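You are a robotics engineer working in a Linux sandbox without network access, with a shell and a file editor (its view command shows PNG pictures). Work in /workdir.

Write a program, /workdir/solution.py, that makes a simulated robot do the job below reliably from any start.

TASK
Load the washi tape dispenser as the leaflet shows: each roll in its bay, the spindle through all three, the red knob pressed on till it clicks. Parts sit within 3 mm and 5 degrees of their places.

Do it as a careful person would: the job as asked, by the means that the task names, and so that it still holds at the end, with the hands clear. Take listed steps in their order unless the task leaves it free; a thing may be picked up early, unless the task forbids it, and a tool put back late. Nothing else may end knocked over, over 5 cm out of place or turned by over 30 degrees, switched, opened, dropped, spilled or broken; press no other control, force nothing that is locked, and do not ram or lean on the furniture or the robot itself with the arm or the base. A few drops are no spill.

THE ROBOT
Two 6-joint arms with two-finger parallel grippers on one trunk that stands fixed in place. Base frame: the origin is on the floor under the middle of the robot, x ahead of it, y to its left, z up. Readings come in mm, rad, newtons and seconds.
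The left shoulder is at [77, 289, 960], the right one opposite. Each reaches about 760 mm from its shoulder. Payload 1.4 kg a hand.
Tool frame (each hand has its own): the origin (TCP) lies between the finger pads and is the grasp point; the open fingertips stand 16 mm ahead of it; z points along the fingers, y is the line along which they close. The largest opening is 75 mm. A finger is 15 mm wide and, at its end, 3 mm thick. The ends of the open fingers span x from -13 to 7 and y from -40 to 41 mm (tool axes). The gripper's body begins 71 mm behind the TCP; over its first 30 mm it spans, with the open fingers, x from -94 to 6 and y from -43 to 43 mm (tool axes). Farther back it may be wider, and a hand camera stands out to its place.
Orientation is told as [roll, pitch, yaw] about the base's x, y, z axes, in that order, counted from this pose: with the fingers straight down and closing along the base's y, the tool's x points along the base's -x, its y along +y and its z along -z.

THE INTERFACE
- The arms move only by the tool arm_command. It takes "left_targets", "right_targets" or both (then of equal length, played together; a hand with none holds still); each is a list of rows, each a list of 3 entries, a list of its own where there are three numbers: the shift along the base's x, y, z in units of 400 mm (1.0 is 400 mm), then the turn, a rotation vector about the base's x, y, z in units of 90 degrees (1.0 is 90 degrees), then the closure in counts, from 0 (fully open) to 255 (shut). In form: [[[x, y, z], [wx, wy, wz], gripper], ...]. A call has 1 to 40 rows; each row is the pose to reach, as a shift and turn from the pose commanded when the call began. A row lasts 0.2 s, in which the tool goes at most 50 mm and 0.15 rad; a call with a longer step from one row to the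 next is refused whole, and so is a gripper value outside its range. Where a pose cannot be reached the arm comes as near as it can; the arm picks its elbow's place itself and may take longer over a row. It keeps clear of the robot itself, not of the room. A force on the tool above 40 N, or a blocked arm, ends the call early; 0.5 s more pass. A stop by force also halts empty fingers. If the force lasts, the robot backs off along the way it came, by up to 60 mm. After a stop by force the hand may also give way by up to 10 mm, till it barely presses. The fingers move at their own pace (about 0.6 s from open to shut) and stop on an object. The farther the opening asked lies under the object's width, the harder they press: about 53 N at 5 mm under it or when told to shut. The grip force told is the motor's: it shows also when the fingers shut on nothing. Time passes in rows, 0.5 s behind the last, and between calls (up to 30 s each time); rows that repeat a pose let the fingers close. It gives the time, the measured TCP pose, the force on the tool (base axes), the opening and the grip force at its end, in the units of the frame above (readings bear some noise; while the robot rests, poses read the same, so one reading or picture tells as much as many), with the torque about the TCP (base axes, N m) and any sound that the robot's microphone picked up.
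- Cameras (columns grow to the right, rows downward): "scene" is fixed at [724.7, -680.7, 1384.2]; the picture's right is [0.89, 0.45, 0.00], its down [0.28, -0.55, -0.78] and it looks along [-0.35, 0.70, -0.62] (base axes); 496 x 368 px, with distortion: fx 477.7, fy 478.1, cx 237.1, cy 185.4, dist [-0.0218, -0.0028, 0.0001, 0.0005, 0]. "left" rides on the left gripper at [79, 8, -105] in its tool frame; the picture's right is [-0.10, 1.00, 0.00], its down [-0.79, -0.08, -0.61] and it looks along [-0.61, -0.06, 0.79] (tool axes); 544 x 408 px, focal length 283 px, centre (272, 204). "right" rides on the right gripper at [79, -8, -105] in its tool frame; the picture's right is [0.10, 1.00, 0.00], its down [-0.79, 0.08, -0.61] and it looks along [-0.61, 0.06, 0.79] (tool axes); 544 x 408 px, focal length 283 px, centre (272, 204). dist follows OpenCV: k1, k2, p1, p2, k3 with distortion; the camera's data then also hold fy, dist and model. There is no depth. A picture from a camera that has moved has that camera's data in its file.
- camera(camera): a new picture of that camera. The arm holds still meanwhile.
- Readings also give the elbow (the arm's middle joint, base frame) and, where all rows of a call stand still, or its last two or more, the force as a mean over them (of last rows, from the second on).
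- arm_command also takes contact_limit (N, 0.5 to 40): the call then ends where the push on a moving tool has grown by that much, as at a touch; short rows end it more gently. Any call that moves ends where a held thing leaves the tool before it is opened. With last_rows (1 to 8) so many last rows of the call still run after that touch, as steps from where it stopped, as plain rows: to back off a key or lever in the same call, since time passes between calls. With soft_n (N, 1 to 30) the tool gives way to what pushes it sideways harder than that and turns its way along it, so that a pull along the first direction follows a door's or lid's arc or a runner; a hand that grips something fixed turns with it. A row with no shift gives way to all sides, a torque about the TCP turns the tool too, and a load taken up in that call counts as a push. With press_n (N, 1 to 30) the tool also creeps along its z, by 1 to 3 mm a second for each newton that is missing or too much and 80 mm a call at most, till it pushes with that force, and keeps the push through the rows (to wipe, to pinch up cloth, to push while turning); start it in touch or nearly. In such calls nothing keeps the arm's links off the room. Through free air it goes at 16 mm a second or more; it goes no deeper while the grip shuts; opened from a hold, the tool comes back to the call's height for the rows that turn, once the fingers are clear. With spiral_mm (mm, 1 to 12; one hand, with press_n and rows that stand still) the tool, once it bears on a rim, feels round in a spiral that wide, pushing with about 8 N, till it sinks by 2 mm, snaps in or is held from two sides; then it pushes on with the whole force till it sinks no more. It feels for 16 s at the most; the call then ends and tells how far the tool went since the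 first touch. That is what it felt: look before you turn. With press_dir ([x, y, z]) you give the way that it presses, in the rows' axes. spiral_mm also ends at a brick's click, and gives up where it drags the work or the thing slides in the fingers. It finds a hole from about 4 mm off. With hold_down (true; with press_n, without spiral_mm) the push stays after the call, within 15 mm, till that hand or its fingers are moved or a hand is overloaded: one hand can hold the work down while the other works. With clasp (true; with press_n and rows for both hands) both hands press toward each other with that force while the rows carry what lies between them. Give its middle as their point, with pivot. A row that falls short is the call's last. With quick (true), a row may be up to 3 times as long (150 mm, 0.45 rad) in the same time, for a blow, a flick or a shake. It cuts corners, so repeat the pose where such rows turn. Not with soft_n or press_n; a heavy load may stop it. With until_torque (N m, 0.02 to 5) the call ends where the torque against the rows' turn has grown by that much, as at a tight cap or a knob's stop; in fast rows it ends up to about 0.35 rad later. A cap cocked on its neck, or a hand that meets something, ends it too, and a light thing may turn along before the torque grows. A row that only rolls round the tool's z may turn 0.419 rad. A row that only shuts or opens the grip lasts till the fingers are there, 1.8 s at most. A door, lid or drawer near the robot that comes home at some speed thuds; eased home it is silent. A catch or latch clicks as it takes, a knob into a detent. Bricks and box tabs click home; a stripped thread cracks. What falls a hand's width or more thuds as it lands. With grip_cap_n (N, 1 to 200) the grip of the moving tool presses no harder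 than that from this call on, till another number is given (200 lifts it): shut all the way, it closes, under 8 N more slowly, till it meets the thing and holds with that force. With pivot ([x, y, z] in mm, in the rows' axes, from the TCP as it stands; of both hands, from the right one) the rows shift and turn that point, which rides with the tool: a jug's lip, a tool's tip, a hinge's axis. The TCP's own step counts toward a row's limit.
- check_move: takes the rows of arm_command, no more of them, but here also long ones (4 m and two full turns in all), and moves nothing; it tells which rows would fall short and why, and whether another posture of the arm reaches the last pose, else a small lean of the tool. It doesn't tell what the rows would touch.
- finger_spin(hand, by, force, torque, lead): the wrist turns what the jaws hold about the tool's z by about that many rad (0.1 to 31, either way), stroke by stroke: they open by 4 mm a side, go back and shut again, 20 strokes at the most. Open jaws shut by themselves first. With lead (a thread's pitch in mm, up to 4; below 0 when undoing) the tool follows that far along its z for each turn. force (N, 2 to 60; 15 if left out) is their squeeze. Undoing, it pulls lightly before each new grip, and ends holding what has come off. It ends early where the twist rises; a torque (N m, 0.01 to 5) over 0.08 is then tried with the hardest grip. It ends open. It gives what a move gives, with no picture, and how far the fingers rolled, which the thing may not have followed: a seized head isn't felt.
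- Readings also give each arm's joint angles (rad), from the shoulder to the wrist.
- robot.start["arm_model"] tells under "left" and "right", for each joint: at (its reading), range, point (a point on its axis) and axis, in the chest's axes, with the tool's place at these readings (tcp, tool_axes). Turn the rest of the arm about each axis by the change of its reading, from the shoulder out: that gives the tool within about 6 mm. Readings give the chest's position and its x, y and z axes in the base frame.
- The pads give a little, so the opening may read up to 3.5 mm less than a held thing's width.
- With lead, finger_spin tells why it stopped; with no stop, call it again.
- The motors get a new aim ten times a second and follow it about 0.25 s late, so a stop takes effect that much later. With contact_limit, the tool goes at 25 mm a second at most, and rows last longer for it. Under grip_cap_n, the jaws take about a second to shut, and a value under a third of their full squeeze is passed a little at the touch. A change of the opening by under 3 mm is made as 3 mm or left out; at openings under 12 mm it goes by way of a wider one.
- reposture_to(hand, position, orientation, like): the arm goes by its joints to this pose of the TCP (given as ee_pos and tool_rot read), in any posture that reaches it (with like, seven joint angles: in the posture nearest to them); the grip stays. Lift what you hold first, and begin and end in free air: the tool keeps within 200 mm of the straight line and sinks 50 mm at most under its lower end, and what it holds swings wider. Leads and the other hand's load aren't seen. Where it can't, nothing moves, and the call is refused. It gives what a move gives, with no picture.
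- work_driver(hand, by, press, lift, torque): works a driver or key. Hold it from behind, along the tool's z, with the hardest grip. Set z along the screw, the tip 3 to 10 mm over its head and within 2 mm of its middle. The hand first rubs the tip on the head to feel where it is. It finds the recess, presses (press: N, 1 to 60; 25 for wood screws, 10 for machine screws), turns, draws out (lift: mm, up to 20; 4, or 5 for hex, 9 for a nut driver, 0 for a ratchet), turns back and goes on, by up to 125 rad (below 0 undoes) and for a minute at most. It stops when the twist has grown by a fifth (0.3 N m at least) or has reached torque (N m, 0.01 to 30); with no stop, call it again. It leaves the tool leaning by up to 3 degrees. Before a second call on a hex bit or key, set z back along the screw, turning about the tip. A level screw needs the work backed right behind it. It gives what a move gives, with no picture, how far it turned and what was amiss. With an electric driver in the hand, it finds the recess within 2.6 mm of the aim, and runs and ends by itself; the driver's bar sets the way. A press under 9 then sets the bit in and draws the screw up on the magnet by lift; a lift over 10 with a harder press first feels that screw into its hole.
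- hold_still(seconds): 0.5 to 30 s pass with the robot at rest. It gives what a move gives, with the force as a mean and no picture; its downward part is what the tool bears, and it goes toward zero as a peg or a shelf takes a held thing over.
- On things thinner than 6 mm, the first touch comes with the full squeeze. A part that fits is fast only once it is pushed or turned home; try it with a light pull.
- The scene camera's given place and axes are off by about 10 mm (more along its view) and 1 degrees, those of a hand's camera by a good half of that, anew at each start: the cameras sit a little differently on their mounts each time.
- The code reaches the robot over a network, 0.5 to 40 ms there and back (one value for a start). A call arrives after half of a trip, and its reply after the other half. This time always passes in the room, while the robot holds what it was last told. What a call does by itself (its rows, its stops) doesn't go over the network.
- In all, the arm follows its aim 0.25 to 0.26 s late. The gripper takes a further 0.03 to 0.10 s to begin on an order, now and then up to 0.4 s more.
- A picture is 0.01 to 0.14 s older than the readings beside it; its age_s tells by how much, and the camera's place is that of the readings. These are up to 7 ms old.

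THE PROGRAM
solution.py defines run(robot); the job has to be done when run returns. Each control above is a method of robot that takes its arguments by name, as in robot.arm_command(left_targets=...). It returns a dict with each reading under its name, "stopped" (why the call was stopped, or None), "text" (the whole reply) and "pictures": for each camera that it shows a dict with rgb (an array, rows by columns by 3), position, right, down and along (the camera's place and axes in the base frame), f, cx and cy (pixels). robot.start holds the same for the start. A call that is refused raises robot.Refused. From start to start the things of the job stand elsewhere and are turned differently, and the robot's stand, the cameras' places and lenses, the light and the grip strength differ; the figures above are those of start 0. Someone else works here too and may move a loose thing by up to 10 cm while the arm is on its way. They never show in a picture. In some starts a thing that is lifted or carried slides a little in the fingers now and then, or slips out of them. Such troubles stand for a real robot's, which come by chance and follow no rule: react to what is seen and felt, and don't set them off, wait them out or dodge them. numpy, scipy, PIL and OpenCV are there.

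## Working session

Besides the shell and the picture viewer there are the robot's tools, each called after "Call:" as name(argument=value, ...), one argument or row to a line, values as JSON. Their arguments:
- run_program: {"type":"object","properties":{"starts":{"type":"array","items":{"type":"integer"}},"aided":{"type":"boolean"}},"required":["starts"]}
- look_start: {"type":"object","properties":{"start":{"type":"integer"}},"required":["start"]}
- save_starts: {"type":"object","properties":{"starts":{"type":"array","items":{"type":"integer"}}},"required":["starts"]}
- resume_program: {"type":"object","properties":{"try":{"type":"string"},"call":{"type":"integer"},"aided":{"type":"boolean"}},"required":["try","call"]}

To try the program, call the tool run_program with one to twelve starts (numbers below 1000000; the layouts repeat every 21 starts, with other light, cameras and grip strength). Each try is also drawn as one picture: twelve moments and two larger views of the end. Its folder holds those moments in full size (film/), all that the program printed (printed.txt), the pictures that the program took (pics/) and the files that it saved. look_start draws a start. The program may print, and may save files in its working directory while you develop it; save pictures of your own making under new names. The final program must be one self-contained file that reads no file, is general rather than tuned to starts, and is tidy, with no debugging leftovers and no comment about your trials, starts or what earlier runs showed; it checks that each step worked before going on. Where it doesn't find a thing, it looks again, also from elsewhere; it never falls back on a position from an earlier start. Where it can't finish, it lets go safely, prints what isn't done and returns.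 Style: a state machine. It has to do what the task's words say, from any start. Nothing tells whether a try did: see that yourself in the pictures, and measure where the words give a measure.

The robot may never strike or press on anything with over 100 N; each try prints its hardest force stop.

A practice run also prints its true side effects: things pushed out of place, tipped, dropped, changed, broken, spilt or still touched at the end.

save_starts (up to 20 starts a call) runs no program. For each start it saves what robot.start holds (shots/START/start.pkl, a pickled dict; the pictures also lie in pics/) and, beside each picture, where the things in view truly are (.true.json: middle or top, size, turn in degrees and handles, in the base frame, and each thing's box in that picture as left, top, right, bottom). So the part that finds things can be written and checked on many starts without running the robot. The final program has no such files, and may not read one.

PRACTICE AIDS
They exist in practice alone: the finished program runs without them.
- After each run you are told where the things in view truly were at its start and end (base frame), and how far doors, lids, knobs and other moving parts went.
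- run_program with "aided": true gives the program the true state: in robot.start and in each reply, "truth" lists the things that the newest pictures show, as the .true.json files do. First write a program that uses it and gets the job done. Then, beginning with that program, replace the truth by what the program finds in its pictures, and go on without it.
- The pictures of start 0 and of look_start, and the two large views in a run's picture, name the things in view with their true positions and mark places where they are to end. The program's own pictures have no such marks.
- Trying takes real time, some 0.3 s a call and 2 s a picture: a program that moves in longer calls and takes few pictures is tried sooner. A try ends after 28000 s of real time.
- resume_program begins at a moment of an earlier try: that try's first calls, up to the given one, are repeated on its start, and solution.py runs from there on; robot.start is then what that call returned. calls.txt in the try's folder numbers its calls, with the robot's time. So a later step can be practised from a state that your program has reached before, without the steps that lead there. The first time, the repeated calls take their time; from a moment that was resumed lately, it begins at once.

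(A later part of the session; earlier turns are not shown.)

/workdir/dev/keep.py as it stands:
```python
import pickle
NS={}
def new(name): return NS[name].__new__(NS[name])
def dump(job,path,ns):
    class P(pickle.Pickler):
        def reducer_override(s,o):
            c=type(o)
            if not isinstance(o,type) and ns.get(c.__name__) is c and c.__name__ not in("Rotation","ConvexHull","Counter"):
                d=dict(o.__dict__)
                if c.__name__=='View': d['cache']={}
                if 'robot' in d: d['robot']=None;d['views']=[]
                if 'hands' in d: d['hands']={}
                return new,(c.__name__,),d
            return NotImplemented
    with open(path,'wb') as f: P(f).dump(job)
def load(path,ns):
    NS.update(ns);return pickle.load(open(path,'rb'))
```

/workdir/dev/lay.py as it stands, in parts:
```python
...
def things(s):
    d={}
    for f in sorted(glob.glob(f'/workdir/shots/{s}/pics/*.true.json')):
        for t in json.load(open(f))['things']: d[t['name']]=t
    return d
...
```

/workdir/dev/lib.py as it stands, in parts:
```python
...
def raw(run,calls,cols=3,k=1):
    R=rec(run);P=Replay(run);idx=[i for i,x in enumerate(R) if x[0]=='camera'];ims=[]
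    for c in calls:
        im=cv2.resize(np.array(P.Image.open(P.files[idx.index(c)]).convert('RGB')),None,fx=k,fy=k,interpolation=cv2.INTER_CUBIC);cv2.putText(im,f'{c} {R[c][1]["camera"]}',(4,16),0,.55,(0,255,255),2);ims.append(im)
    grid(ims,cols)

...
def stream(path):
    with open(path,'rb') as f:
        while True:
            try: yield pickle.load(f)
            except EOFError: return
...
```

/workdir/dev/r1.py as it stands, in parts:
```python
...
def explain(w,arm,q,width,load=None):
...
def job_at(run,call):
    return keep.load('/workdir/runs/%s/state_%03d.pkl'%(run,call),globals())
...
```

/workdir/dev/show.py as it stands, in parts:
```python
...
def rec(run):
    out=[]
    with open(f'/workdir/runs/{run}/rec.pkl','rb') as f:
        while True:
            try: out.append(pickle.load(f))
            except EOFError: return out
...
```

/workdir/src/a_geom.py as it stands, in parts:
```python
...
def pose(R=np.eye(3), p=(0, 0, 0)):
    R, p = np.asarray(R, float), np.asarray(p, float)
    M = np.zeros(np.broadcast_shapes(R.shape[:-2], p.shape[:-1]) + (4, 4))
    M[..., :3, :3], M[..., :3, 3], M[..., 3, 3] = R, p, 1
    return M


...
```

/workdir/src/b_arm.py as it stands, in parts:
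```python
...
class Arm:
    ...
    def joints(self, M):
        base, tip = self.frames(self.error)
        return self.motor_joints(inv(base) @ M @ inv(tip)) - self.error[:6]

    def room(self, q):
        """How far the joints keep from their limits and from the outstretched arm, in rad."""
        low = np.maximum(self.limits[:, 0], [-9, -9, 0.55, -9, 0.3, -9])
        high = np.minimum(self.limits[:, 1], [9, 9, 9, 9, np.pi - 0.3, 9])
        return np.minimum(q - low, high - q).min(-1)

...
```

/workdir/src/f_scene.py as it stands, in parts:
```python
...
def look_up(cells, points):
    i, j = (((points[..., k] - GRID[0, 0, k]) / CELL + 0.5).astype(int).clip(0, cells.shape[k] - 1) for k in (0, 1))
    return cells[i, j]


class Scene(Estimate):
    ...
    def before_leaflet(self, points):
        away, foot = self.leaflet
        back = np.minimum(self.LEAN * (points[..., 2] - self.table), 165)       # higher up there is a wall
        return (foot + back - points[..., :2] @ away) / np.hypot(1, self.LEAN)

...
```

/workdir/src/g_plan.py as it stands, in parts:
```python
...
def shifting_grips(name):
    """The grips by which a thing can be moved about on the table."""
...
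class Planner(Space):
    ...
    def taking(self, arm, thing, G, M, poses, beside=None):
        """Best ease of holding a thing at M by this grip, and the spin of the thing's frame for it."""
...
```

```bash
cd /workdir && cat src/c_solid.py && cat dev/t3.py dev/rec.py dev/lib.py dev/r1.py dev/sum.sh dev/see2.py
```

```text
# ---------------------------------------------------------------- shapes

class Solid:
    """Convex pieces, with points along their edges to match against pictures."""

    def __init__(self):
        self.corners, self.planes = [], []
        self.edges = np.zeros((0, 14))      # point, tangent, normals of both faces, sharpness, weight
        self.faces = np.zeros((0, 6))       # point, normal

    def add(self, corners, weight=1.0, step=2.5):
        corners = np.asarray(corners, float)
        hull = ConvexHull(corners)
        self.corners.append(corners)
        self.planes.append(np.unique(hull.equations.round(4), axis=0))
        normals, rows = hull.equations[:, :3], []
        for (i, k), j in np.ndenumerate(hull.neighbors):
            bend = normals[i] @ normals[j]
            if weight and j > i and bend < 0.99999:
                a, b = corners[np.delete(hull.simplices[i], k)]
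                length = np.linalg.norm(b - a)
                n = int(length / step) + 1
                rows += [[*(a + (b - a) * (t + 0.5) / n), *(b - a) / length, *normals[i], *normals[j],
                          bend < 0.6, weight * length / n] for t in range(n)]
        self.edges = np.vstack([self.edges, *rows])
        triangles, dice = corners[hull.simplices], np.random.default_rng(0)
        areas = np.linalg.norm(np.cross(triangles[:, 1] - triangles[:, 0], triangles[:, 2] - triangles[:, 0]), axis=1)
        picks = dice.choice(len(areas), int(weight * min(hull.area / 25, 250)), p=areas / areas.sum())
        points = (dice.dirichlet([1, 1, 1], len(picks))[..., None] * triangles[picks]).sum(1)
        self.faces = np.vstack([self.faces, np.c_[points, normals[picks]]])
        return self

    def block(self, x, y, z, weight=1.0):
        return self.add([(a, b, c) for a in x for b in y for c in z], weight)

    def prism(self, x, outline, weight=1.0):
        return self.add([(a, b, c) for a in x for b, c in outline], weight)

    def lathe(self, profile, weight=1.0):
        return self.add([(x, *p) for x, r in profile for p in circle(r, 32)], weight)

    def ring(self, x, facing, radius, centre=(0, 0), weight=1.0):
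        """A circle drawn on a face that looks along x."""
        n = int(2.5 * radius)
        rows = [[x, *(centre + radius * p), 0, -p[1], p[0], facing, 0, 0, facing, 0, 0, 1, weight * 2.5]
                for p in circle(1, n)]
        self.edges = np.vstack([self.edges, rows])
        return self

    def hides(self, eye, points, margin=-0.15):
        """Which points lie in or behind the solid, seen from the eye."""
        hidden = np.zeros(len(points), bool)
        for planes in self.planes:
            rate = (points - eye) @ planes[:, :3].T + 1e-9
            t = (margin - planes[:, :3] @ eye - planes[:, 3]) / rate
            hidden |= np.where(rate > 0, t, 1).min(1).clip(max=1) > np.where(rate < 0, t, 0).max(1).clip(min=0)
        return hidden

    def distance(self, points):
        """Distance of the points from the solid, never too high; negative inside."""
        corners = np.vstack(self.corners)
        out = np.maximum(corners.min(0) - points, points - corners.max(0)).max(-1)
        near = out < 70
        out[near] = np.min([(points[near] @ p[:, :3].T + p[:, 3]).max(1) for p in self.planes], 0)
        return out

    def skin(self, eye):
        """Points on the faces that the eye sees."""
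        points = self.faces[((eye - self.faces[:, :3]) * self.faces[:, 3:]).sum(1) > 0, :3]
        return points[~self.hides(eye, points)]

    def visible(self, eye):
        """The edges that the eye sees. Those that merge with the outline at a grazing angle weigh less."""
        e, rays = self.edges.copy(), eye - self.edges[:, :3]
        low, high = np.sort([(rays * e[:, k:k + 3]).sum(1) for k in (6, 9)], 0) / np.linalg.norm(rays, axis=1)
        e[:, 13] *= np.where(low > 0, e[:, 12] * (5 * low).clip(max=1), high > 0)
        e = e[e[:, 13] > 0]
        return e[~self.hides(eye, e[:, :3])]


# The stand's frame lies on the table under its middle; x runs along the spindle from the knob's
# side to the head's side, and the cutter is at -y. A part's x is its axis; the knob's points to its mouth.
AXIS = np.array([9.0, 43.0])
INNER, OUTER = 38.5, 50.5                   # faces of the uprights
ROLL_RADIUS = 24.0
ROLLS = {"teal": (21.0, -27.0), "pink": (16.0, -2.5), "yellow": (26.0, 24.5)}   # width, middle of the bay
KNOB_RADIUS, KNOB_LENGTH = 14.0, 18.0
HEAD_RADIUS, HEAD_LENGTH, SHAFT_RADIUS, SHAFT_LENGTH, PIN_RADIUS, PIN_LENGTH = 14.0, 16.0, 7.0, 103.5, 4.5, 10.5
REST_HEIGHT = 24.0


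def stand_solid():
    base = [(66, 47.4, 5.6), (64.6, 48.8, 5.6), (66, 47.4, 13.8), (64.6, 48.8, 13.8), (64.6, 47.4, 15.2)]
    s = Solid().add([(i * x, j * y, z) for x, y, z in base for i in (-1, 1) for j in (-1, 1)])
    s.block((-50.4, 50.4), (-46, -36), (31.3, 33.9))
    arch = AXIS + np.vstack([[(y, z) for y in (-27.8, 27.8) for z in (-27.8, -26)], circle(21, 18, 0.24, np.pi - 0.24)])
    for k in (-1, 1):
        s.prism((k * INNER, k * OUTER), arch).block((k * 39, k * 50), (-44.7, -37.3), (15.2, 31.3))
        s.ring(k * INNER, -k, 7.3, AXIS, 0.5).ring(k * OUTER, k, 7.3, AXIS, 0.5)
        s.prism((-INNER - 1, INNER + 1), AXIS + [(0, -31), (k * 25, -31), (k * 25, -14.5), (k * 21, -14.5)], 0.5)
    for x in (-13.5, 8.5):
        s.add([(x + dx, AXIS[0] + dy, z) for dy in (-23.2, 23.2)
               for dx, z in ((-2, 13), (2, 13), (-2, 28), (2, 28), (0, 32))], 0.5)
    return s


def roll_solid(width, cores=(16.8, 15.0)):
    s = Solid().lathe([(-width / 2, ROLL_RADIUS), (width / 2, ROLL_RADIUS)])
    for k in (-1, 1):
        for radius in cores:
            s.ring(k * width / 2, k, radius, weight=0.7)
    return s


def knob_solid(c=1.6, d=0.8):
    r, x = KNOB_RADIUS, KNOB_LENGTH / 2
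    return Solid().lathe([(-x, r - c), (c - x, r), (x - d, r), (x, r - d)]).ring(x, 1, 5.5)


def spindle_solid():
    """Its origin is the middle of the head, and x points to the pin."""
    x, r = HEAD_LENGTH / 2, HEAD_RADIUS
    end = x + SHAFT_LENGTH
    s = Solid().lathe([(-x, r - 1.5), (1.5 - x, r), (x - 1.5, r), (x, r - 1.5)])
    s.lathe([(x - 1, SHAFT_RADIUS), (end - 2.2, SHAFT_RADIUS), (end, SHAFT_RADIUS - 2.2)])
    return s.lathe([(end - 1, PIN_RADIUS), (end + PIN_LENGTH - 1, PIN_RADIUS), (end + PIN_LENGTH, PIN_RADIUS - 1)])


# A finger in the tool frame, from the tip up: front corner (x, z), back corner (x, z), thickness.
FINGER = [((7, 16), (-6, 15), 2.5), ((7, -12), (-28, -11), 7), ((7, -28), (-40, -27), 13.5),
          ((7, -53), (-52, -43), 25), ((7, -62), (-52, -62), 25)]


@cache
def hand_solid(width, with_camera=True):
    s, half = Solid(), width / 2
    for k in (-1, 1):
        for piece in (FINGER[:2], FINGER[1:3], FINGER[2:]):
            s.add([(x, k * (half + y), z) for *ends, thick in piece for x, z in ends for y in (0, thick)], 0)
    s.block((-95, 7), (-half - 35, half + 35), (-72, -61), 0).block((-94, 7), (-43, 43), (-101, -71), 0)
    if with_camera:
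        s.block((67, 101), (-16, 16), (-129, -95), 0)
        s.add([(x, y, z + dz) for x, z in ((-12, -140), (70, -120)) for y in (-9, 9) for dz in (-8, 8)], 0)
    return s.block((-76, -12), (-32, 32), (-200, -101), 0)


LIMBS = [Solid().prism(x, circle(42, 8), 0) for x in ((-40, 250), (-35, 92))]     # forearm and wrist


# The outline of the right hand's open fingers as its camera sees it: x, y from the pad, z.
FINGER_OUTLINES = [
    (1, [(-41.3, 23.9, -61.9), (7, 24.2, -61.7), (6.1, 25.1, -53.2), (6.4, 19.9, -41.6), (7.1, 13.4, -28.3),
         (7.2, 6.5, -12.1), (8.3, 1.1, 13.2), (4.8, 0.1, 16.9), (-6.3, -0.3, 14.8), (-28.4, 0.2, -11.4),
         (-52.3, 1, -42.9)]),
    (-1, [(4.1, 34.6, -73.2), (3.4, 34.9, -63), (6.9, 31.8, -63.3), (6.9, 13.7, -63.3)]),
    (-1, [(-40.8, -1, -34.7), (-27.3, -0.8, -11.7), (-4.8, -0.1, 15.3), (7.2, 0, 13.8), (6.5, -3, 15.5),
          (6.4, -7.6, -10.7), (7, -13, -24.9), (6.1, -24, -49.2), (4.6, -25.1, -67), (-52.8, -34.8, -60.8)]),
    (0, [(-0.8, 19.9, -69.8), (-0.6, -3.1, -69.8)])]


def finger_outline(side, width):
    """Points on the outline of the fingers, and its direction there."""
    points, tangents = [], []
    for moves, corners in FINGER_OUTLINES:
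        corners = (np.array(corners) + [0, moves * width / 2, 0]) * [1, -side, 1]
        for a, b in zip(corners[:-1], corners[1:]):
            n = int(np.linalg.norm(b - a) / 2.5) + 1
            points += [a + (b - a) * (t + 0.5) / n for t in range(n)]
            tangents += [-side * unit(b - a)] * n
    return np.array(points), np.array(tangents)
from lib import *
from PIL import Image
ims=[]
def one(run,i):
    R=rec(run);st=R[0][2];p=dict(st['pictures']['scene']);arms=[Arm(st,h) for h in HANDS];w=Planner(arms)
    f=sorted(glob.glob(f'/workdir/runs/{run}/film/*'))[i];t=int(f.split('_')[-1][:-5])
    r=min((r for n,k,r in R if isinstance(r,dict)),key=lambda r:abs(r['t']-t));print(t,r['t'])
    for a in arms: a.read(r)
    p['rgb']=np.array(Image.open(f).convert('RGB'));v=View(p,arms[0]);k=1.6;im=cv2.resize((255*(v.image/255)**.7).astype(np.uint8),None,fx=k,fy=k,interpolation=cv2.INTER_CUBIC)
    for a in arms:
        c,rad,_=w.spheres(a,a.q[None],a.width);P=apply(inv(picture_pose(p)),c[0])
        for x,r_ in zip(P,rad):
            if r_>14: cv2.circle(im,tuple((v.project(x)*k).astype(int).tolist()),int(r_*v.f[0]*k/x[2]),(255,0,0) if a.side>0 else (0,0,255),1)
    ims.append(im)
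for a in [('021_start27',1),('021_start27',8),('021_start29',3),('021_start29',5)]: one(*a)
grid(ims,2)


class _Rec:
    def __init__(s,robot):
        import pickle
        s._r=robot;s.start=robot.start;s.Refused=robot.Refused;s._f=open('rec.pkl','wb');s._p=pickle;s._put('start',{},robot.start)
    def _put(s,n,k,r):
        if n=='camera': r={**r,'pictures':{c:{a:b for a,b in p.items() if a!='rgb'} for c,p in r['pictures'].items()}}
        s._p.dump((n,k,r),s._f);s._f.flush()
    def __getattr__(s,n):
        def call(**k):
            STATE['calls']+=1;STATE['pics']+=n=='camera'
            try: r=getattr(s._r,n)(**k)
            except s.Refused as e: s._put(n,k,('refused',str(e)));raise
            extra=[l for l in r['text'].split('\n') if not l.startswith(('t:','left','right','chest','stops so far'))] if n!='camera' else []
            if extra: say('TEXT',extra)
            s._put(n,k,r);return r
        return call
_run=run
def run(robot):
    import pickle,time
    t0=time.process_time()
    try: _run(_Rec(robot))
    finally: pickle.dump(LOG,open('follow.pkl','wb'));say('end cpu %.0f pics %d'%(time.process_time()-t0,STATE['pics']))
import os,glob,sys,time,pickle
for _f in sorted(glob.glob('/workdir/src/*.py')): exec(compile(open(_f).read().replace('#D ','' if os.environ.get('D') else '#'),_f,'exec'))
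from show import rec,pics,grid,zoom,log
np.set_printoptions(precision=1,suppress=True,linewidth=200)
SURV=[f'007_start{i}' for i in range(12)]+[f'008_start{i}' for i in range(33,42)]
def dots(im,uv,col=(0,255,0),k=1,r=10):
    for p in uv: cv2.circle(im,tuple((((p+.5)*k-.5)*16).astype(int).tolist()),r,col,-1,cv2.LINE_AA,4)
NAMES={'dispenser stand':'stand','teal washi roll':'teal','pink washi roll':'pink','yellow washi roll':'yellow','spindle':'spindle','red end knob':'knob','dispenser leaflet':'leaflet','spindle rest':'rest'}
def truth(replies):
    d={}
    for r in replies:
        if not isinstance(r,dict): continue
        t=r.get('truth') or []
        if isinstance(t,dict): t=t.get('things',[])
        for x in t:
            n=NAMES.get(x['name'])
            if n:
                M=pose(about(2,x['yaw']*DEG),x['centre'])
                d[n]=M@shift(0,0,-32) if n=='stand' else M@shift(65-HEAD_LENGTH/2,0,0)@pose(about(2,np.pi)) if n=='spindle' else M if n in('leaflet','rest') else pose(FLAT[:3,:3],[*x['centre'][:2],740+x['size'][2]/2])
    return d
def overlay(v,items,k=1,others=()):
    im=cv2.resize(v.image.astype(np.uint8),None,fx=k,fy=k,interpolation=cv2.INTER_CUBIC)
    for j,(s,M) in enumerate(items):
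        p,uv,n,l=v.outline(s,M,[*others,*[(a,b,0) for i,(a,b) in enumerate(items) if i!=j]]);dots(im,uv,[(0,255,0),(255,0,255),(0,0,255),(0,0,255),(0,0,255),(0,255,255)][j%6],k,6 if k==1 else 10)
    return im
def load_survey(run):
    R=rec(run);st=R[0][2];arms={h:Arm(st,h) for h in HANDS};V=[]
    for n,k,r in R[1:]:
        if n=='camera': V.append(View(r['pictures'][k['camera']],arms[k['camera']],arms.values()))
        else:
            for a in arms.values(): a.read(r)
    return arms,V,truth([r for n,k,r in R])

def worlds():
    K={**pickle.load(open('/workdir/dev/v5_0.pkl','rb')),**pickle.load(open('/workdir/dev/v5_1.pkl','rb'))};out={}
    for run in SURV:
        E,V,tr=K[run];T=E.things
        for n in T:
            if T[n].origin is None: E.lay(T[n],tr[n],3,.1)
        sp=E.pose(T['spindle']);E.rest=pose(about(2,heading(sp)),[*apply(sp,[[50.5,0,0]])[0,:2],E.table])
        out[int(run[9:])%21]=E
    return out
exec(open('/workdir/dev/dbg.py').read());STATE['out']=sys.stdout
class End(Exception): pass
class Replay:
    class Refused(Exception): pass
    def __init__(s,run,upto=9999):
        from PIL import Image
        s.R=rec(run);s.start=s.R[0][2];s.i=0;s.upto=upto;s.files=[f for f in sorted(glob.glob(f'/workdir/runs/{run}/pics/*.png'),key=lambda f:int(os.path.basename(f).split('_')[0])) if '/000_' not in f][-sum(x[0]=='camera' for x in s.R):];s.k=0;s.Image=Image
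    def __getattr__(s,n):
        def call(**k):
            s.i+=1;STATE['calls']=s.i
            if s.i>=min(len(s.R),s.upto+1): raise End()
            m,kk,r=s.R[s.i]
            if m!=n or (n=='camera' and k!=kk): print('DIVERGED at',s.i,n,m);raise End()
            if n=='camera':
                r['pictures'][k['camera']]['rgb']=np.array(s.Image.open(s.files[s.k]).convert('RGB'));s.k+=1;STATE['pics']=s.k
            return r
        return call
def replay(run,upto=9999,show=(),k=1,quiet=True,crop=None,cols=3):
    """replays with the run's own solution.py; overlays at these call numbers"""
    src=open(f'/workdir/runs/{run}/solution.py').read();g={'__name__':'sol'};exec(compile(src,run,'exec'),g)
    R=Replay(run,upto);job=g['Job'](R);ims=[];g['STATE']['out']=open(os.devnull,'w') if quiet else sys.stdout;g['STATE'].update(keep=0,dir='/tmp')
    g['print']=lambda *a,**k: None if quiet or k.get('file') not in (None,sys.stdout) else print(*a,**k)
    old=job.look
    def look(*a,**kw):
        g['STATE']['calls']=R.i;out=old(*a,**kw)
        if R.i in show:
            for v in job.views:
                w=job.world;im=overlay(v,[(t.solid,inv(v.camera())@w.pose(t)) for t in w.known()],k,w.covers(v)[:4])
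                cv2.putText(im,f'{R.i} {v.arm.hand}',(4,16),0,.55,(0,255,255),2);ims.append(im)
        return out
    job.look=look
    try: job.run()
    except End: pass
    if ims: grid(ims,cols)
    return job,g
def raw(run,calls,cols=3,k=1):
    R=rec(run);P=Replay(run);idx=[i for i,x in enumerate(R) if x[0]=='camera'];ims=[]
    for c in calls:
        im=cv2.resize(np.array(P.Image.open(P.files[idx.index(c)]).convert('RGB')),None,fx=k,fy=k,interpolation=cv2.INTER_CUBIC);cv2.putText(im,f'{c} {R[c][1]["camera"]}',(4,16),0,.55,(0,255,255),2);ims.append(im)
    grid(ims,cols)

def first_start(run):
    for f in sorted(glob.glob('/workdir/runs/*_%s/rec.pkl'%run.split('_')[1]))[::-1]:
        st=pickle.load(open(f,'rb'))[2]
        if len(st['pictures'])>2 and st['t']==0: return st
def stream(path):
    with open(path,'rb') as f:
        while True:
            try: yield pickle.load(f)
            except EOFError: return
class Looks:
    def __init__(s,run):
        if '_' not in run or 'start' not in run: run=os.path.basename(glob.glob(f'/workdir/runs/{run.split("_")[0]}_start{run.split("_")[1] if "_" in run else "*"}')[0])
        s.run=run;s.P=Replay(run);s.L=list(stream(f'/workdir/runs/{run}/looks.pkl'));s.cams=[(k['camera'],r['pictures'][k['camera']]) for n,k,r in s.P.R if n=='camera']
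        s.arms=[Arm(s.P.start if len(s.P.start['pictures'])>2 and 'arm_model' in s.P.start else first_start(run),h) for h in HANDS];s.w=Planner(s.arms);s.by={l['call']:l for l in s.L}
    def set(s,S):
        w=s.w;w.x,w.P=S['x'].copy(),S['P'].copy();ref={None:None,'stand':w.stand,**{a.hand:a for a in s.arms}}
        for a in s.arms:
            d=S['arms'][a.hand];a.q,a.width,a.mount,a.white=d['q'],d['width'],d['mount'],d['white'];w.last_q[a]=d['last'];a.error=w.x[w.slots[a]]
        for n,(p,o) in S['things'].items(): w.things[n].parent,w.things[n].origin=ref[p],o
    def view(s,i):
        h,p=s.cams[i];return View({**p,'rgb':np.array(s.P.Image.open(s.P.files[i]).convert('RGB'))},s.arms[HANDS.index(h)],s.arms)
    def load(s,l,when='before'):
        l=s.by[l] if isinstance(l,int) else l;s.set(l[when]);n=len(l['hands']);return [s.view(i) for i in range(l['pic']-n,l['pic'])]
    def ims(s,calls,k=1,when='after',hands='lr'):
        out=[]
        for c in calls:
            for v in s.load(c,when):
                if v.arm.hand[0] in hands: out.append(draw(s.w,v,k,f'{s.run} {c} {v.arm.hand}'))
        return out
def draw(w,v,k=1,text=''):
    im=overlay(v,[(t.solid,inv(v.camera())@w.pose(t)) for t in w.known()],k,w.covers(v)[:4]);cv2.putText(im,text,(4,16),0,.5,(0,255,255),2);return im
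# explain low-ease routes: replays a run's geometry from looks/checkpoints
from lib import *
import keep
def explain(w,arm,q,width,load=None):
    other=[a for a in w.arms if a is not arm][0]
    c,r,want=w.spheres(arm,q[None],width,load);c=c[0];n=len(hand_spheres(width))
    poses={t:None for t in w.known() if load and load in (t,t.parent)}
    name=lambda i,n,m:'hand%s'%hand_spheres(width)[i,:3].round() if i<n else 'load' if i<m-7 else ['wrist','motor','end','f1','f2','f3','elbow'][i-m+7]
    f=(w.distance(c,poses)-r)/want;i=f.argmin();h=c[i,2]-w.table
    d=dict(table=h,trunk=max(c[i,0]-125,c[i,2]-1000),leaf=w.before_leaflet(c[i])-10,clutter=max(look_up(w.open,c[i][None])[0]-6,h-CLUTTER_HEIGHT),**{t.name:t.solid.distance(apply(inv(w.pose(t)),c[i][None]))[0] for t in w.known() if t not in poses})
    th,sz,_=w.spheres(other,other.q[None],other.width);th=th[0];D=cdist(c,th)-sz-r[:,None];D[:,sz==0]=999;a,b=np.unravel_index(D.argmin(),D.shape)
    return 'room %.1f | %s-%s %.1f at %s| arms %s-%s %.1f'%(arm.room(q)/.12,name(i,n,len(c)),min(d,key=d.get),f[i],c[i].round(),name(a,n,len(c)),name(b,n,len(th)),(D.min()-10)/15)
def job_at(run,call):
    return keep.load('/workdir/runs/%s/state_%03d.pkl'%(run,call),globals())
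def show(w,arm,goal,width=75):
    r=w.route(arm,goal,width,w.other(arm).q);path,least=r.path,r.ease;load=w.held(arm);other=[a for a in w.arms if a is not arm][0]
    print(arm.hand,'least %.1f'%least,[arm.tool(q)[:3,3].round() for q in [arm.q,*path]],'other',other.tool()[:3,3].round())
    P=np.vstack([np.linspace(a,b,12) for a,b in zip([arm.q,*path],path)]);e=w.ease_at(arm,P,width,{t:None for t in w.known() if load and load in (t,t.parent)},load,[other.q]);print(e)
    print('  ',explain(w,arm,P[e.argmin()],width,load))
#!/bin/bash
# sum.sh NNN
for d in /workdir/runs/$1*; do echo "--- $(basename $d)"; python - $d <<'E'
import sys,re
out='';low={}
for l in open(sys.argv[1]+'/log.txt'):
    c,_,t=l.strip().partition(' ');t=re.sub(r'\s+',' ',t.strip()).replace('[ ','[').replace(' ]',']')
    if t.startswith('== STATE fetch'): out+=f'\n{c} '+t[15:]
    elif t.startswith('TROUBLE'): out+=f' !!{c} '+t[8:60]+'!!'
    elif t.startswith('before release'): out+=' rel'+t[15:]
    elif t.startswith('insert'): p=t.split('[');out+=' i%s:%s'%('/'.join(p[0].split()[1:]),p[1].split()[0])
    elif t.startswith('engage'): out+=' eng%s:%s'%(t.split()[1],t.split()[5])
    elif t.startswith('press'): out+=' p'+t.split()[1]
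    elif t.startswith('TEXT'): out+=f' <{c} '+t[6:50]+'>'
    elif t.startswith('loosen') and int(c)>9: out+='~'
    elif t.startswith('bring'): out+='.'
    elif t.startswith('go ') and float(t.split()[3])<0.8: out+=f' go{c}:{t.split()[3]}'
    elif t.startswith('== STATE inspect'): out+='\n'
    elif t.startswith('final'): out+=' '+t[6:9]+t[t.index('['):]
    elif t.startswith('end'): out+=' | '+t
    elif t.startswith('pic') and float(t.split()[4])<.35: out+=f' ({c}{t.split()[2]} {t.split()[3][:3]}{t.split()[4]})'
print(out.strip())
E
done
from lib import *
# see2.py k cols RUN:call[hand] ...
ims=[];C={}
for a in sys.argv[3:]:
    run,c=a.split(':');L=C.setdefault(run,None) or Looks(run);C[run]=L;h=c.lstrip('0123456789') or 'lr'
    ims+=L.ims([int(c.rstrip('lr'))],float(sys.argv[1]),hands=h)
grid(ims,int(sys.argv[2]))
```

```bash
cd /workdir/dev && export OMP_NUM_THREADS=1 OPENBLAS_NUM_THREADS=1 && sed -i "s/if isinstance(r,dict)),key/if isinstance(r,dict) and 't' in r),key/" t3.py && python t3.py && python - <<'E'
from lib import *
st=rec('021_start27')[0][2]
m=st['arm_model']['right']
for k in m: print(k,np.array(m[k]).tolist())
E
```

```text
44 44.5
337 337.1
94 94.2
155 155.3
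at [0.15865, 0.06248, 0.0, 1.81479, 1.25716, 1.56329, 0.15673]
range [[-2.58309, 3.01942], [-1.53589, 2.05949], [0.0, 0.0], [0.03491, 3.05433], [-1.53589, 1.53589], [0.03491, 3.10669], [-2.05949, 2.05949]]
point [[60.0, -300.0, -40.9], [79.7, -296.8, 0.0], [79.7, -296.8, 0.0], [96.0, -294.2, 263.5], [344.5, -254.4, 246.8], [384.1, -248.1, 173.1], [345.3, -254.1, 137.5]]
axis [[0.0, 0.0, 1.0], [-0.158, 0.9874, 0.0], [0.0, 0.0, 0.0], [-0.158, 0.9874, 0.0], [-0.158, 0.9874, 0.0], [-0.9874, -0.158, -0.0072], [0.0059, 0.0085, -0.9999]]
slides [False, False, False, False, False, False, False]
tcp [302.0, -253.1, 6.2]
tool_axes [[-1.0, -0.002, -0.0059], [-0.002, 1.0, 0.0085], [0.0059, 0.0085, -0.9999]]
```

View /workdir/v/a.png

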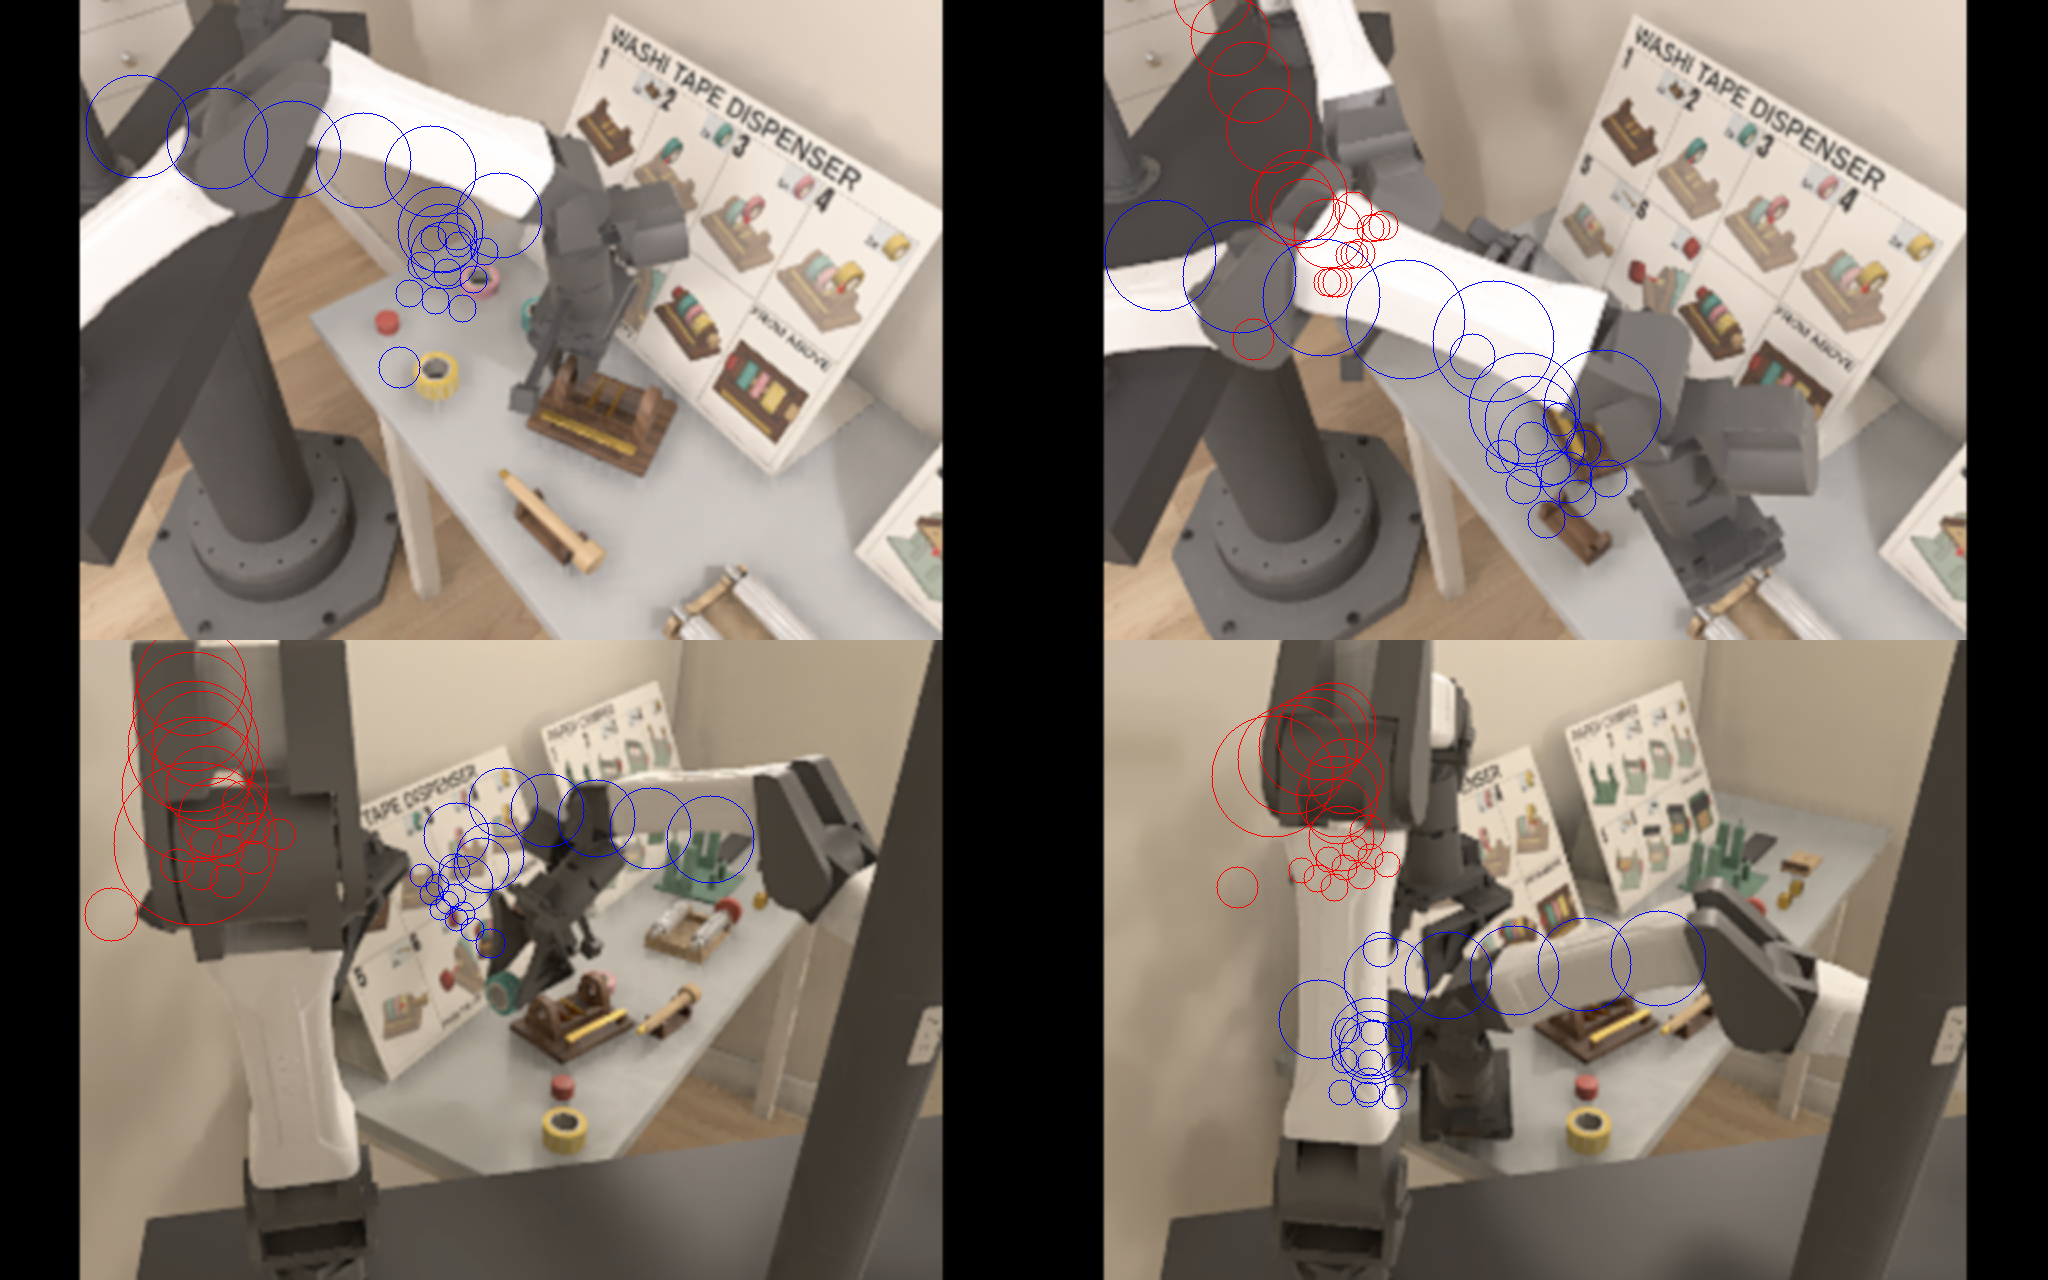

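```bash
cd /workdir/dev && export OMP_NUM_THREADS=1 OPENBLAS_NUM_THREADS=1 && python - <<'E'
from lib import *
import collections
for d in sorted(glob.glob('/workdir/runs/0[12][0-9]_start*')):
    try: R=list(stream(d+'/rec.pkl'))
    except Exception as e: continue
    n=0
    for i,(nm,k,r) in enumerate(R):
        if isinstance(r,dict) and 'text' in r:
            for l in r['text'].split('\n'):
                if l.startswith(('left hand','right hand')) or 'reach' in l:
                    n+=1
                    if n<4: print(os.path.basename(d),i,r.get('stopped'),l[:330])
    if n>3: print('   ...',n)
E
sed -n '/^ *19[5-9] /,$p' /workdir/runs/022_start58/log.txt | cut -c1-220 | head -70
```

```text
022_start27 120 None left hand out of reach, approached as far as the arm can: row 25 (row 25: the arm would meet the other arm; short by 24.0 mm and 0.122 rad)
022_start27 121 None left hand out of reach, approached as far as the arm can: row 1 (row 1: the arm would meet the other arm; short by 6.0 mm and 0.0 rad)
022_start27 125 None right hand out of reach, approached as far as the arm can: row 1 (row 1: the arm would meet the other arm; short by 5.0 mm and 0.017 rad)
   ... 14
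195     pic 89 l stand 0.59 
195     pic 89 l spindle 0.46 LOW
195     pic 89 r stand 0.62 
195     pic 89 r spindle 0.78 
195 insert 0 1.0 [ 0.5 -0.9  0.8] [-57.    0.2  -0.3] [500.   -0.6] -40.01677607861076
198   glide right 0 miss 3.8 [-1.1 -2.3 -2.7]
200     pic 91 l stand 0.64 
200     pic 91 l spindle 0.52 
200     pic 91 r stand 0.66 
200     pic 91 r spindle 0.62 
200 seated spindle [ 1.4 -0.3 -0.1] [-57.    0.2   0. ]
200 == STATE choose
200 CHECKPOINT choose
200 world sta(500,0,736|-40) tea(484,24,779|-40) pin(504,7,779|-40) yel(524,-9,779|-39) spi(551,-32,779|139) kno(627,-132,746|-100) table 737.9
200 == STATE fetch knob right 1.7 [480. -80.]
200 CHECKPOINT fetch
200 go right 1 2.0 makes way 1.1
201 go left 1 2.0
202 go right 1 2.0
205     pic 93 r spindle 0.63 
205     pic 93 r knob -0.26 LOW
205     pic 93 l stand 0.68 
205     pic 93 l teal 0.73 
205     pic 93 l pink 0.70 
205     pic 93 l yellow 0.59 
205 TROUBLE the knob isn't where it was expected
205 == STATE recover
205 CHECKPOINT recover
206   glide right 0 miss 1.4 [ 1.1 -0.7  0.4]
206 == STATE search
206 CHECKPOINT search
208 go left 1 2.0
210 go right 1 2.0
212 judge stand [7.1 7.  7.2]
212 judge teal [7.9 8.1 7.9]
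212 judge pink [6.5 8.5 7.5]
212 judge yellow [6.3 7.7 6.6]
212 judge spindle [7.6 5.9 5.7]
212     loosen knob left [-17.1 -10.3  26.1  25.6  -2.   -1. ]
212 judge knob [-2.6  6.2 -1.9]
212 find knob 0.72 [ 678. -162.  747.] [ 0. -0. -1.]; 0.52 [ 669. -161.  752.] [ 0.5 -0.9  0. ]; 0.50 [ 669. -162.  752.] [0.5 0.9 0. ]; 0.58 [ 677. -162.  747.] [0. 0. 1.];
212 == STATE choose
212 CHECKPOINT choose
212 world sta(500,0,736|-40) tea(484,24,779|-40) pin(504,7,779|-40) yel(524,-9,779|-39) spi(551,-32,779|139) kno(677,-161,746|-74) table 737.8
212 == STATE give_up
212 CHECKPOINT give_up
212 go left 1 2.0
213 go right 1 2.0
214 end cpu 67 pics 97
```

```bash
cd /workdir/dev && export OMP_NUM_THREADS=1 OPENBLAS_NUM_THREADS=1 && cat > t4.py <<'E'
from r1 import *
job=job_at('022_start58',212);w=job.world;k=w.things['knob']
print('leaflet',w.leaflet,w.before_leaflet(w.pose(k)[:3,3]),'open',look_up(w.open,w.pose(k)[None,:3,3]),'inland',look_up(w.inland,w.pose(k)[None,:3,3]))
for arm in w.arms:
    for G in shifting_grips('knob')[:7]:
        e,spin=w.taking(arm,k,G,w.pose(k),{})
        q=arm.joints(w.pose(k)@spin@G)
        print(arm.hand,'%.2f'%e,explain(w,arm,q,43) if arm.room(q)>-.3 else '')
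raw('022_start58',[204,205,207,208,210,212],3)
E
python t4.py
```

```text
leaflet (array([0.7, 0.7]), np.float64(473.4691976938742)) 85.58806970514965 open [24.] inland [89.6]
left -17.48 
left -19.60 
left -13.87 
left -11.12 
left -8.96 
left -11.99 
left -7.80 
right -6.60 
right -8.18 
right -3.55 
right -0.08 room 1.0 | hand[ -6. -22.  15.]-clutter -3.0 at [ 682. -184.  749.]| arms f2-hand[-89. -50. -67.] 15.4
right -0.31 room 0.6 | hand[  7. -22. -12.]-clutter -2.0 at [ 685. -189.  760.]| arms f3-hand[-89. -50. -67.] 19.5
right -3.65 
right -1.01 room -1.0 | hand[ 7. 22. 16.]-clutter -3.0 at [ 674. -185.  746.]| arms f2-hand[-89. -50. -67.] 13.7
```

View /workdir/v/a.png

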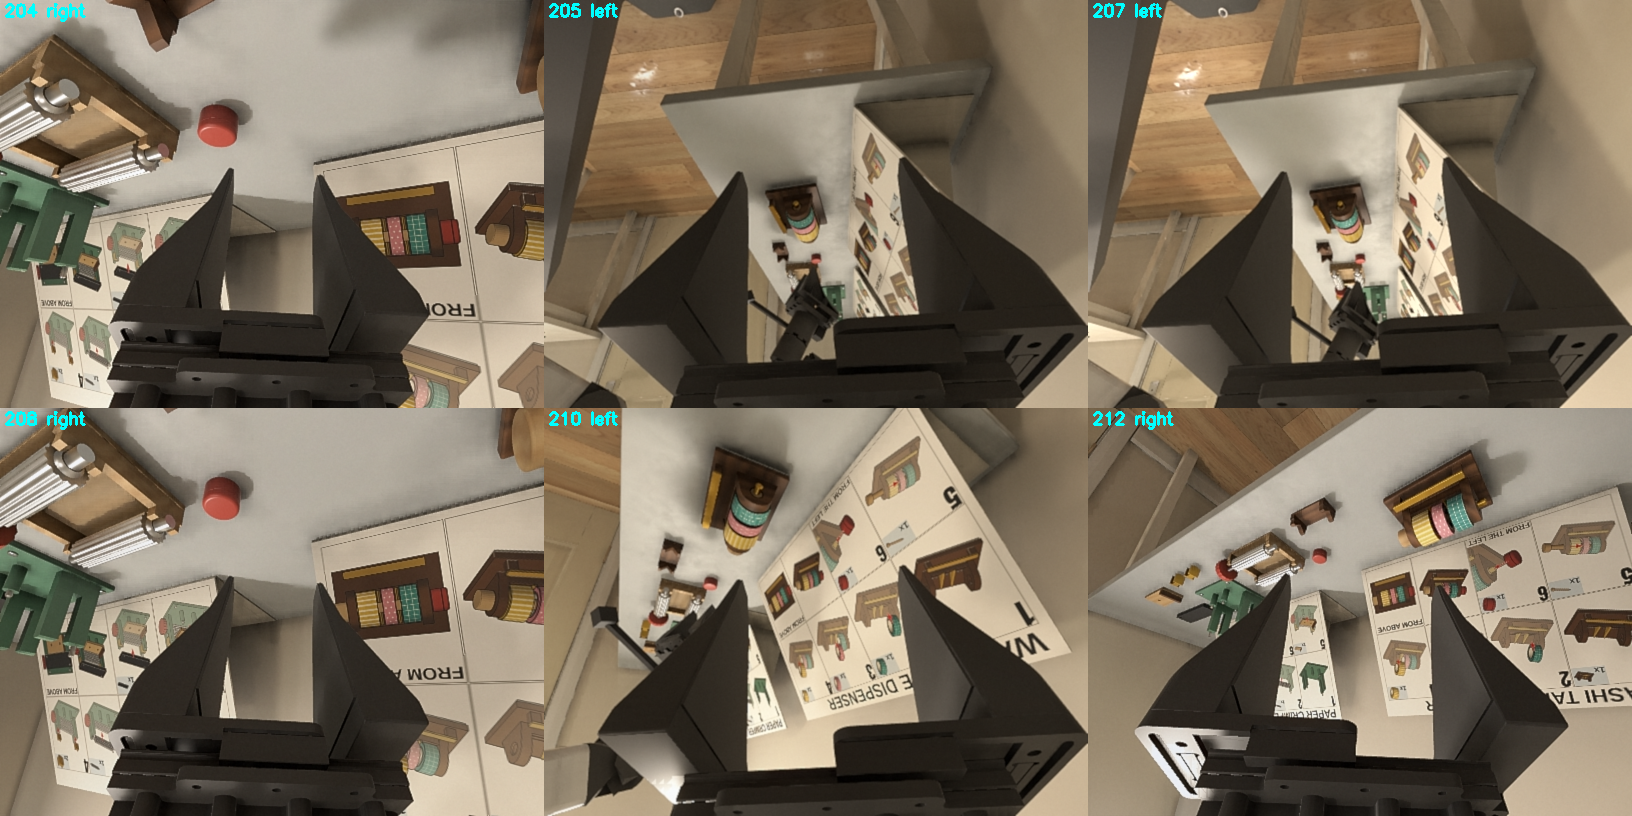

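```bash
cd /workdir && grep -E "world|STATE|TROUBLE|goal|go " runs/022_start27/log.txt | cut -c1-200 | head -70; echo; awk '$1>=120 && $1<=185' runs/022_start32/log.txt | grep -vE "CHECKPOINT" | cut -c1-180 | head -120
```

```text
  0 == STATE survey
  9 == STATE choose
  9 world sta(573,-167,735|-18) tea(490,-37,745|48) pin(407,11,743|139) yel(389,-146,748|79) spi(576,-339,759|140) kno(312,-72,744|-52) table 735.5
  9 goal [ 540. -180.] -60 [] now -5.7 then -0.2
  9 == STATE fetch stand right 1.7 [ 540. -180.]
  9 go left 1 2.0
 10 go right 1 2.0
 26 == STATE set_down
 26 go right 1 2.0
 38 == STATE choose
 38 world sta(540,-178,735|-59) tea(491,-37,747|-67) pin(408,11,745|129) yel(389,-144,750|136) spi(575,-338,761|140) kno(314,-71,746|-16) table 737.3
 38 == STATE fetch teal right 1.0 load
 38 go right 1 2.0
 53 == STATE seat_roll
 53 go right 2 2.0
 54 go left 4 0.2
 54 TROUBLE there is no free way
 54 == STATE recover
 54 == STATE search
 56 go left 1 2.0
 58 == STATE choose
 58 world sta(540,-179,736|-59) tea(536,-152,841|-59) pin(408,12,745|131) yel(388,-143,750|126) spi(574,-336,761|140) kno(314,-69,746|6) table 737.5
 58 == STATE go_on
 58 == STATE seat_roll
 58 go left 4 0.1
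 58 TROUBLE there is no free way
 58 == STATE recover
 58 == STATE search
 61 == STATE choose
 61 world sta(540,-179,736|-59) tea(536,-152,841|-59) pin(412,19,745|137) yel(388,-143,750|121) spi(574,-336,761|140) kno(314,-69,746|5) table 737.6
 61 == STATE go_on
 61 == STATE seat_roll
 61 go left 4 0.1
 61 TROUBLE there is no free way
 61 == STATE recover
 61 == STATE search
 64 == STATE choose
 64 world sta(540,-179,736|-59) tea(536,-152,841|-59) pin(412,19,745|146) yel(388,-143,750|120) spi(574,-336,761|140) kno(314,-69,746|3) table 737.7
 64 == STATE go_on
 64 == STATE set_down
 64 go left 1 2.0
 65 go right 2 1.4
 67 TROUBLE stopped in row 40 (right hand): the held thing left the tool; the commanded pose is now the measured one
 67 == STATE recover
 68 == STATE search
 70 go right 1 1.5
 72 == STATE choose
 72 world sta(540,-179,736|-59) tea(486,-23,747|74) pin(413,19,745|144) yel(388,-143,750|121) spi(574,-336,761|140) kno(314,-69,746|6) table 737.5
 72 == STATE fetch teal right 0.9 load
 72 go right 1 2.0
 85 == STATE seat_roll
 85 go right 2 2.0
 86 go left 4 0.2
 86 TROUBLE there is no free way
 86 == STATE recover
 86 == STATE search
 88 go left 1 2.0
 90 == STATE choose
 90 world sta(540,-179,736|-59) tea(536,-153,842|-59) pin(413,19,745|145) yel(388,-143,750|114) spi(573,-336,761|140) kno(313,-70,746|25) table 737.6
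 90 == STATE go_on
 90 == STATE seat_roll
 90 go left 4 0.2
 90 TROUBLE there is no free way
 90 == STATE recover
 90 == STATE search
 93 == STATE choose
 93 world sta(540,-179,736|-59) tea(536,-153,842|-59) pin(413,19,745|145) yel(388,-143,750|113) spi(573,-337,761|140) kno(313,-70,746|26) table 737.7
 93 == STATE go_on
 93 == STATE seat_roll
 93 go right 1 2.0

121     pic 58 l stand 0.60 
121     pic 58 l pink 0.83 
121     pic 58 r stand 0.75 
121     pic 58 r pink 0.56 
121 seated pink [ 0.8  0.1 -0. ] [57.   1.   0.2]
121 == STATE choose
121 world sta(521,-20,738|-40) tea(505,4,780|-40) pin(526,-12,781|-39) yel(401,-41,749|141) spi(527,-128,762|148) kno(326,125,747|-21) table 738.3
121 == STATE fetch yellow left 1.1 load
121 go right 1 2.0
122 go left 2 1.8
125     pic 60 l stand 0.67 
125     pic 60 l yellow 0.82 
125     pic 60 l spindle 0.82 
125     pic 60 l knob 0.80 
125     pic 60 r stand 0.74 
125     pic 60 r teal 0.54 
125     pic 60 r pink 0.73 
125     pic 60 r spindle 0.71 
126   glide left 0 miss 1.0 [-0.5 -0.2  0.8]
127     pic 61 l yellow 0.82 
128   glide left 0 miss 1.4 [-0.6  0.3 -1.2]
129     pic 62 l yellow 0.86 
130 clasp yellow 46.7 [-0.7 -0.7  0.8 -0.  -0.2 -0.2]
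131   glide left 0 miss 1.7 [-0.1 -0.4  1.6]
132     pic 63 l yellow 0.73 
132 == STATE seat_roll
132 go left 2 1.8
133 go right 1 2.0
136     pic 65 l stand 0.60 
136     pic 65 l teal 0.87 
136     pic 65 l pink 0.79 
136     loosen yellow left [-0.8 -0.5 -0.6 -0.  -1.7  0.3]
136     pic 65 l yellow 0.62 
136     pic 65 l spindle -0.04 LOW
136     pic 65 r stand 0.71 
136     pic 65 r teal 0.80 
136     pic 65 r pink 0.56 
136     pic 65 r yellow 0.57 
136     pic 65 r spindle 0.04 LOW
136 find spindle
136 TROUBLE the spindle isn't where it was expected
136 == STATE recover
137   glide right 0 miss 0.8 [-0.2 -0.5  0.5]
137 == STATE search
139 go right 2 1.5
141 judge stand [6.3 6.9 7.5]
141 judge teal [8.7 8.6 8.2]
141 judge pink [7.7 5.7 8.3]
141 judge spindle [-0.4 -1.2  0.5]
141 find spindle 0.36 [ 503. -149.  752.] [-0.4  0.9 -0.1]; 0.36 [ 497. -153.  762.] [-0.5  0.9  0. ]; 0.57 [442. -47. 762.] [ 0.5 -0.9  0. ]; 0.50 [448. -45. 752.] [ 0.5 -0.9 -0.1
141 judge knob []
141 == STATE choose
141 world sta(521,-20,738|-40) tea(505,4,781|-40) pin(526,-12,781|-39) yel(539,-26,845|-38) spi(441,-47,762|-62) kno(326,125,747|13) table 738.4
141 == STATE go_on
141 == STATE seat_roll
141 go left 1 2.0
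142 go right 2 1.8
145     pic 70 l stand 0.64 
145     pic 70 l teal 0.91 
145     pic 70 l pink 0.83 
145     pic 70 l yellow 0.62 
145     pic 70 l spindle 0.14 LOW
145     pic 70 r stand 0.71 
145     pic 70 r teal 0.80 
145     pic 70 r pink 0.55 
145     pic 70 r yellow 0.55 
145     loosen spindle right [ 4.8  1.1  0.4  0.   0.9 -2.4]
145     pic 70 r spindle 0.37 LOW
145 find spindle
146   glide left 0 miss 1.7 [ 1.6  0.5 -0.1]
147   glide left 1 miss 1.9 [ 1.1  1.5 -0.1]
148   glide left 2 miss 0.7 [0.4 0.6 0.1]
150     pic 72 l stand 0.61 
150     pic 72 l yellow 0.57 
150     pic 72 r stand 0.73 
150     pic 72 r yellow 0.58 
150 bring yellow [22.2  9.  98. ] off [ 0.2 -0.1 -0.2] 0.0 in hand [ 1.2 -0.2 -0.5 -0.5 -0.7 -0.3]
151   glide left 0 miss 2.5 [ 0.5 -1.1  2.2]
152   glide left 1 miss 0.9 [-0.8  0.1  0.3]
154     pic 74 l stand 0.61 
154     pic 74 l yellow 0.55 
154     pic 74 r stand 0.75 
154     pic 74 r yellow 0.60 
154 bring yellow [22.5  9.  75. ] off [ 0.9  0.5 -0.8] 0.1 in hand [ 1.2 -0.1 -0.5 -0.5 -0.5 -0.3]
155   glide left 0 miss 0.8 [-0.6 -0.5  0. ]
157     pic 76 l stand 0.58 
157     pic 76 l yellow 0.65 
157     pic 76 r stand 0.74 
157     pic 76 r yellow 0.57 
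157 bring yellow [23.7  9.  60. ] off [0.3 0.7 0.3] 0.1 in hand [ 1.1 -0.1 -0.4 -0.5 -0.4 -0.3]
158   glide left 0 miss 0.6 [ 0.   0.3 -0.5]
160     pic 78 l stand 0.61 
160     pic 78 r stand 0.69 
160     pic 78 r yellow 0.70 
160 before release [-0.5  0.3  1.6]
162   glide left 0 miss 2.1 [-1.3  0.2 -1.6]
164     pic 80 l stand 0.57 
164     pic 80 l yellow 0.57 
164     pic 80 r stand 0.70 
164     pic 80 r yellow 0.69 
164 seated yellow [-0.8 -0.1 -0.2] [57.   0.5  0.3]
164 == STATE choose
164 world sta(521,-20,738|-39) tea(505,4,781|-40) pin(526,-12,781|-39) yel(545,-28,781|-39) spi(444,-50,762|-64) kno(326,125,747|13) table 738.4
164 == STATE fetch spindle right 0.9 load
164 go left 1 2.0
165 go right 1 2.0
168     pic 82 r stand 0.67 
168     pic 82 r teal 0.77 
168     pic 82 r pink 0.58 
168     pic 82 r yellow 0.73 
168     loosen spindle right [13.2 -3.3  1.5 -0.2 -1.3  4.7]
168     pic 82 r spindle 0.65 
168     pic 82 r knob 0.88 
168     pic 82 l stand 0.74 
168     pic 82 l teal 0.91 
168     pic 82 l pink 0.58 
168     pic 82 l yellow 0.49 LOW
168     pic 82 l spindle 0.51 
168     pic 82 l knob 0.88 
169   glide right 0 miss 2.2 [-1.1 -1.6 -1. ]
```

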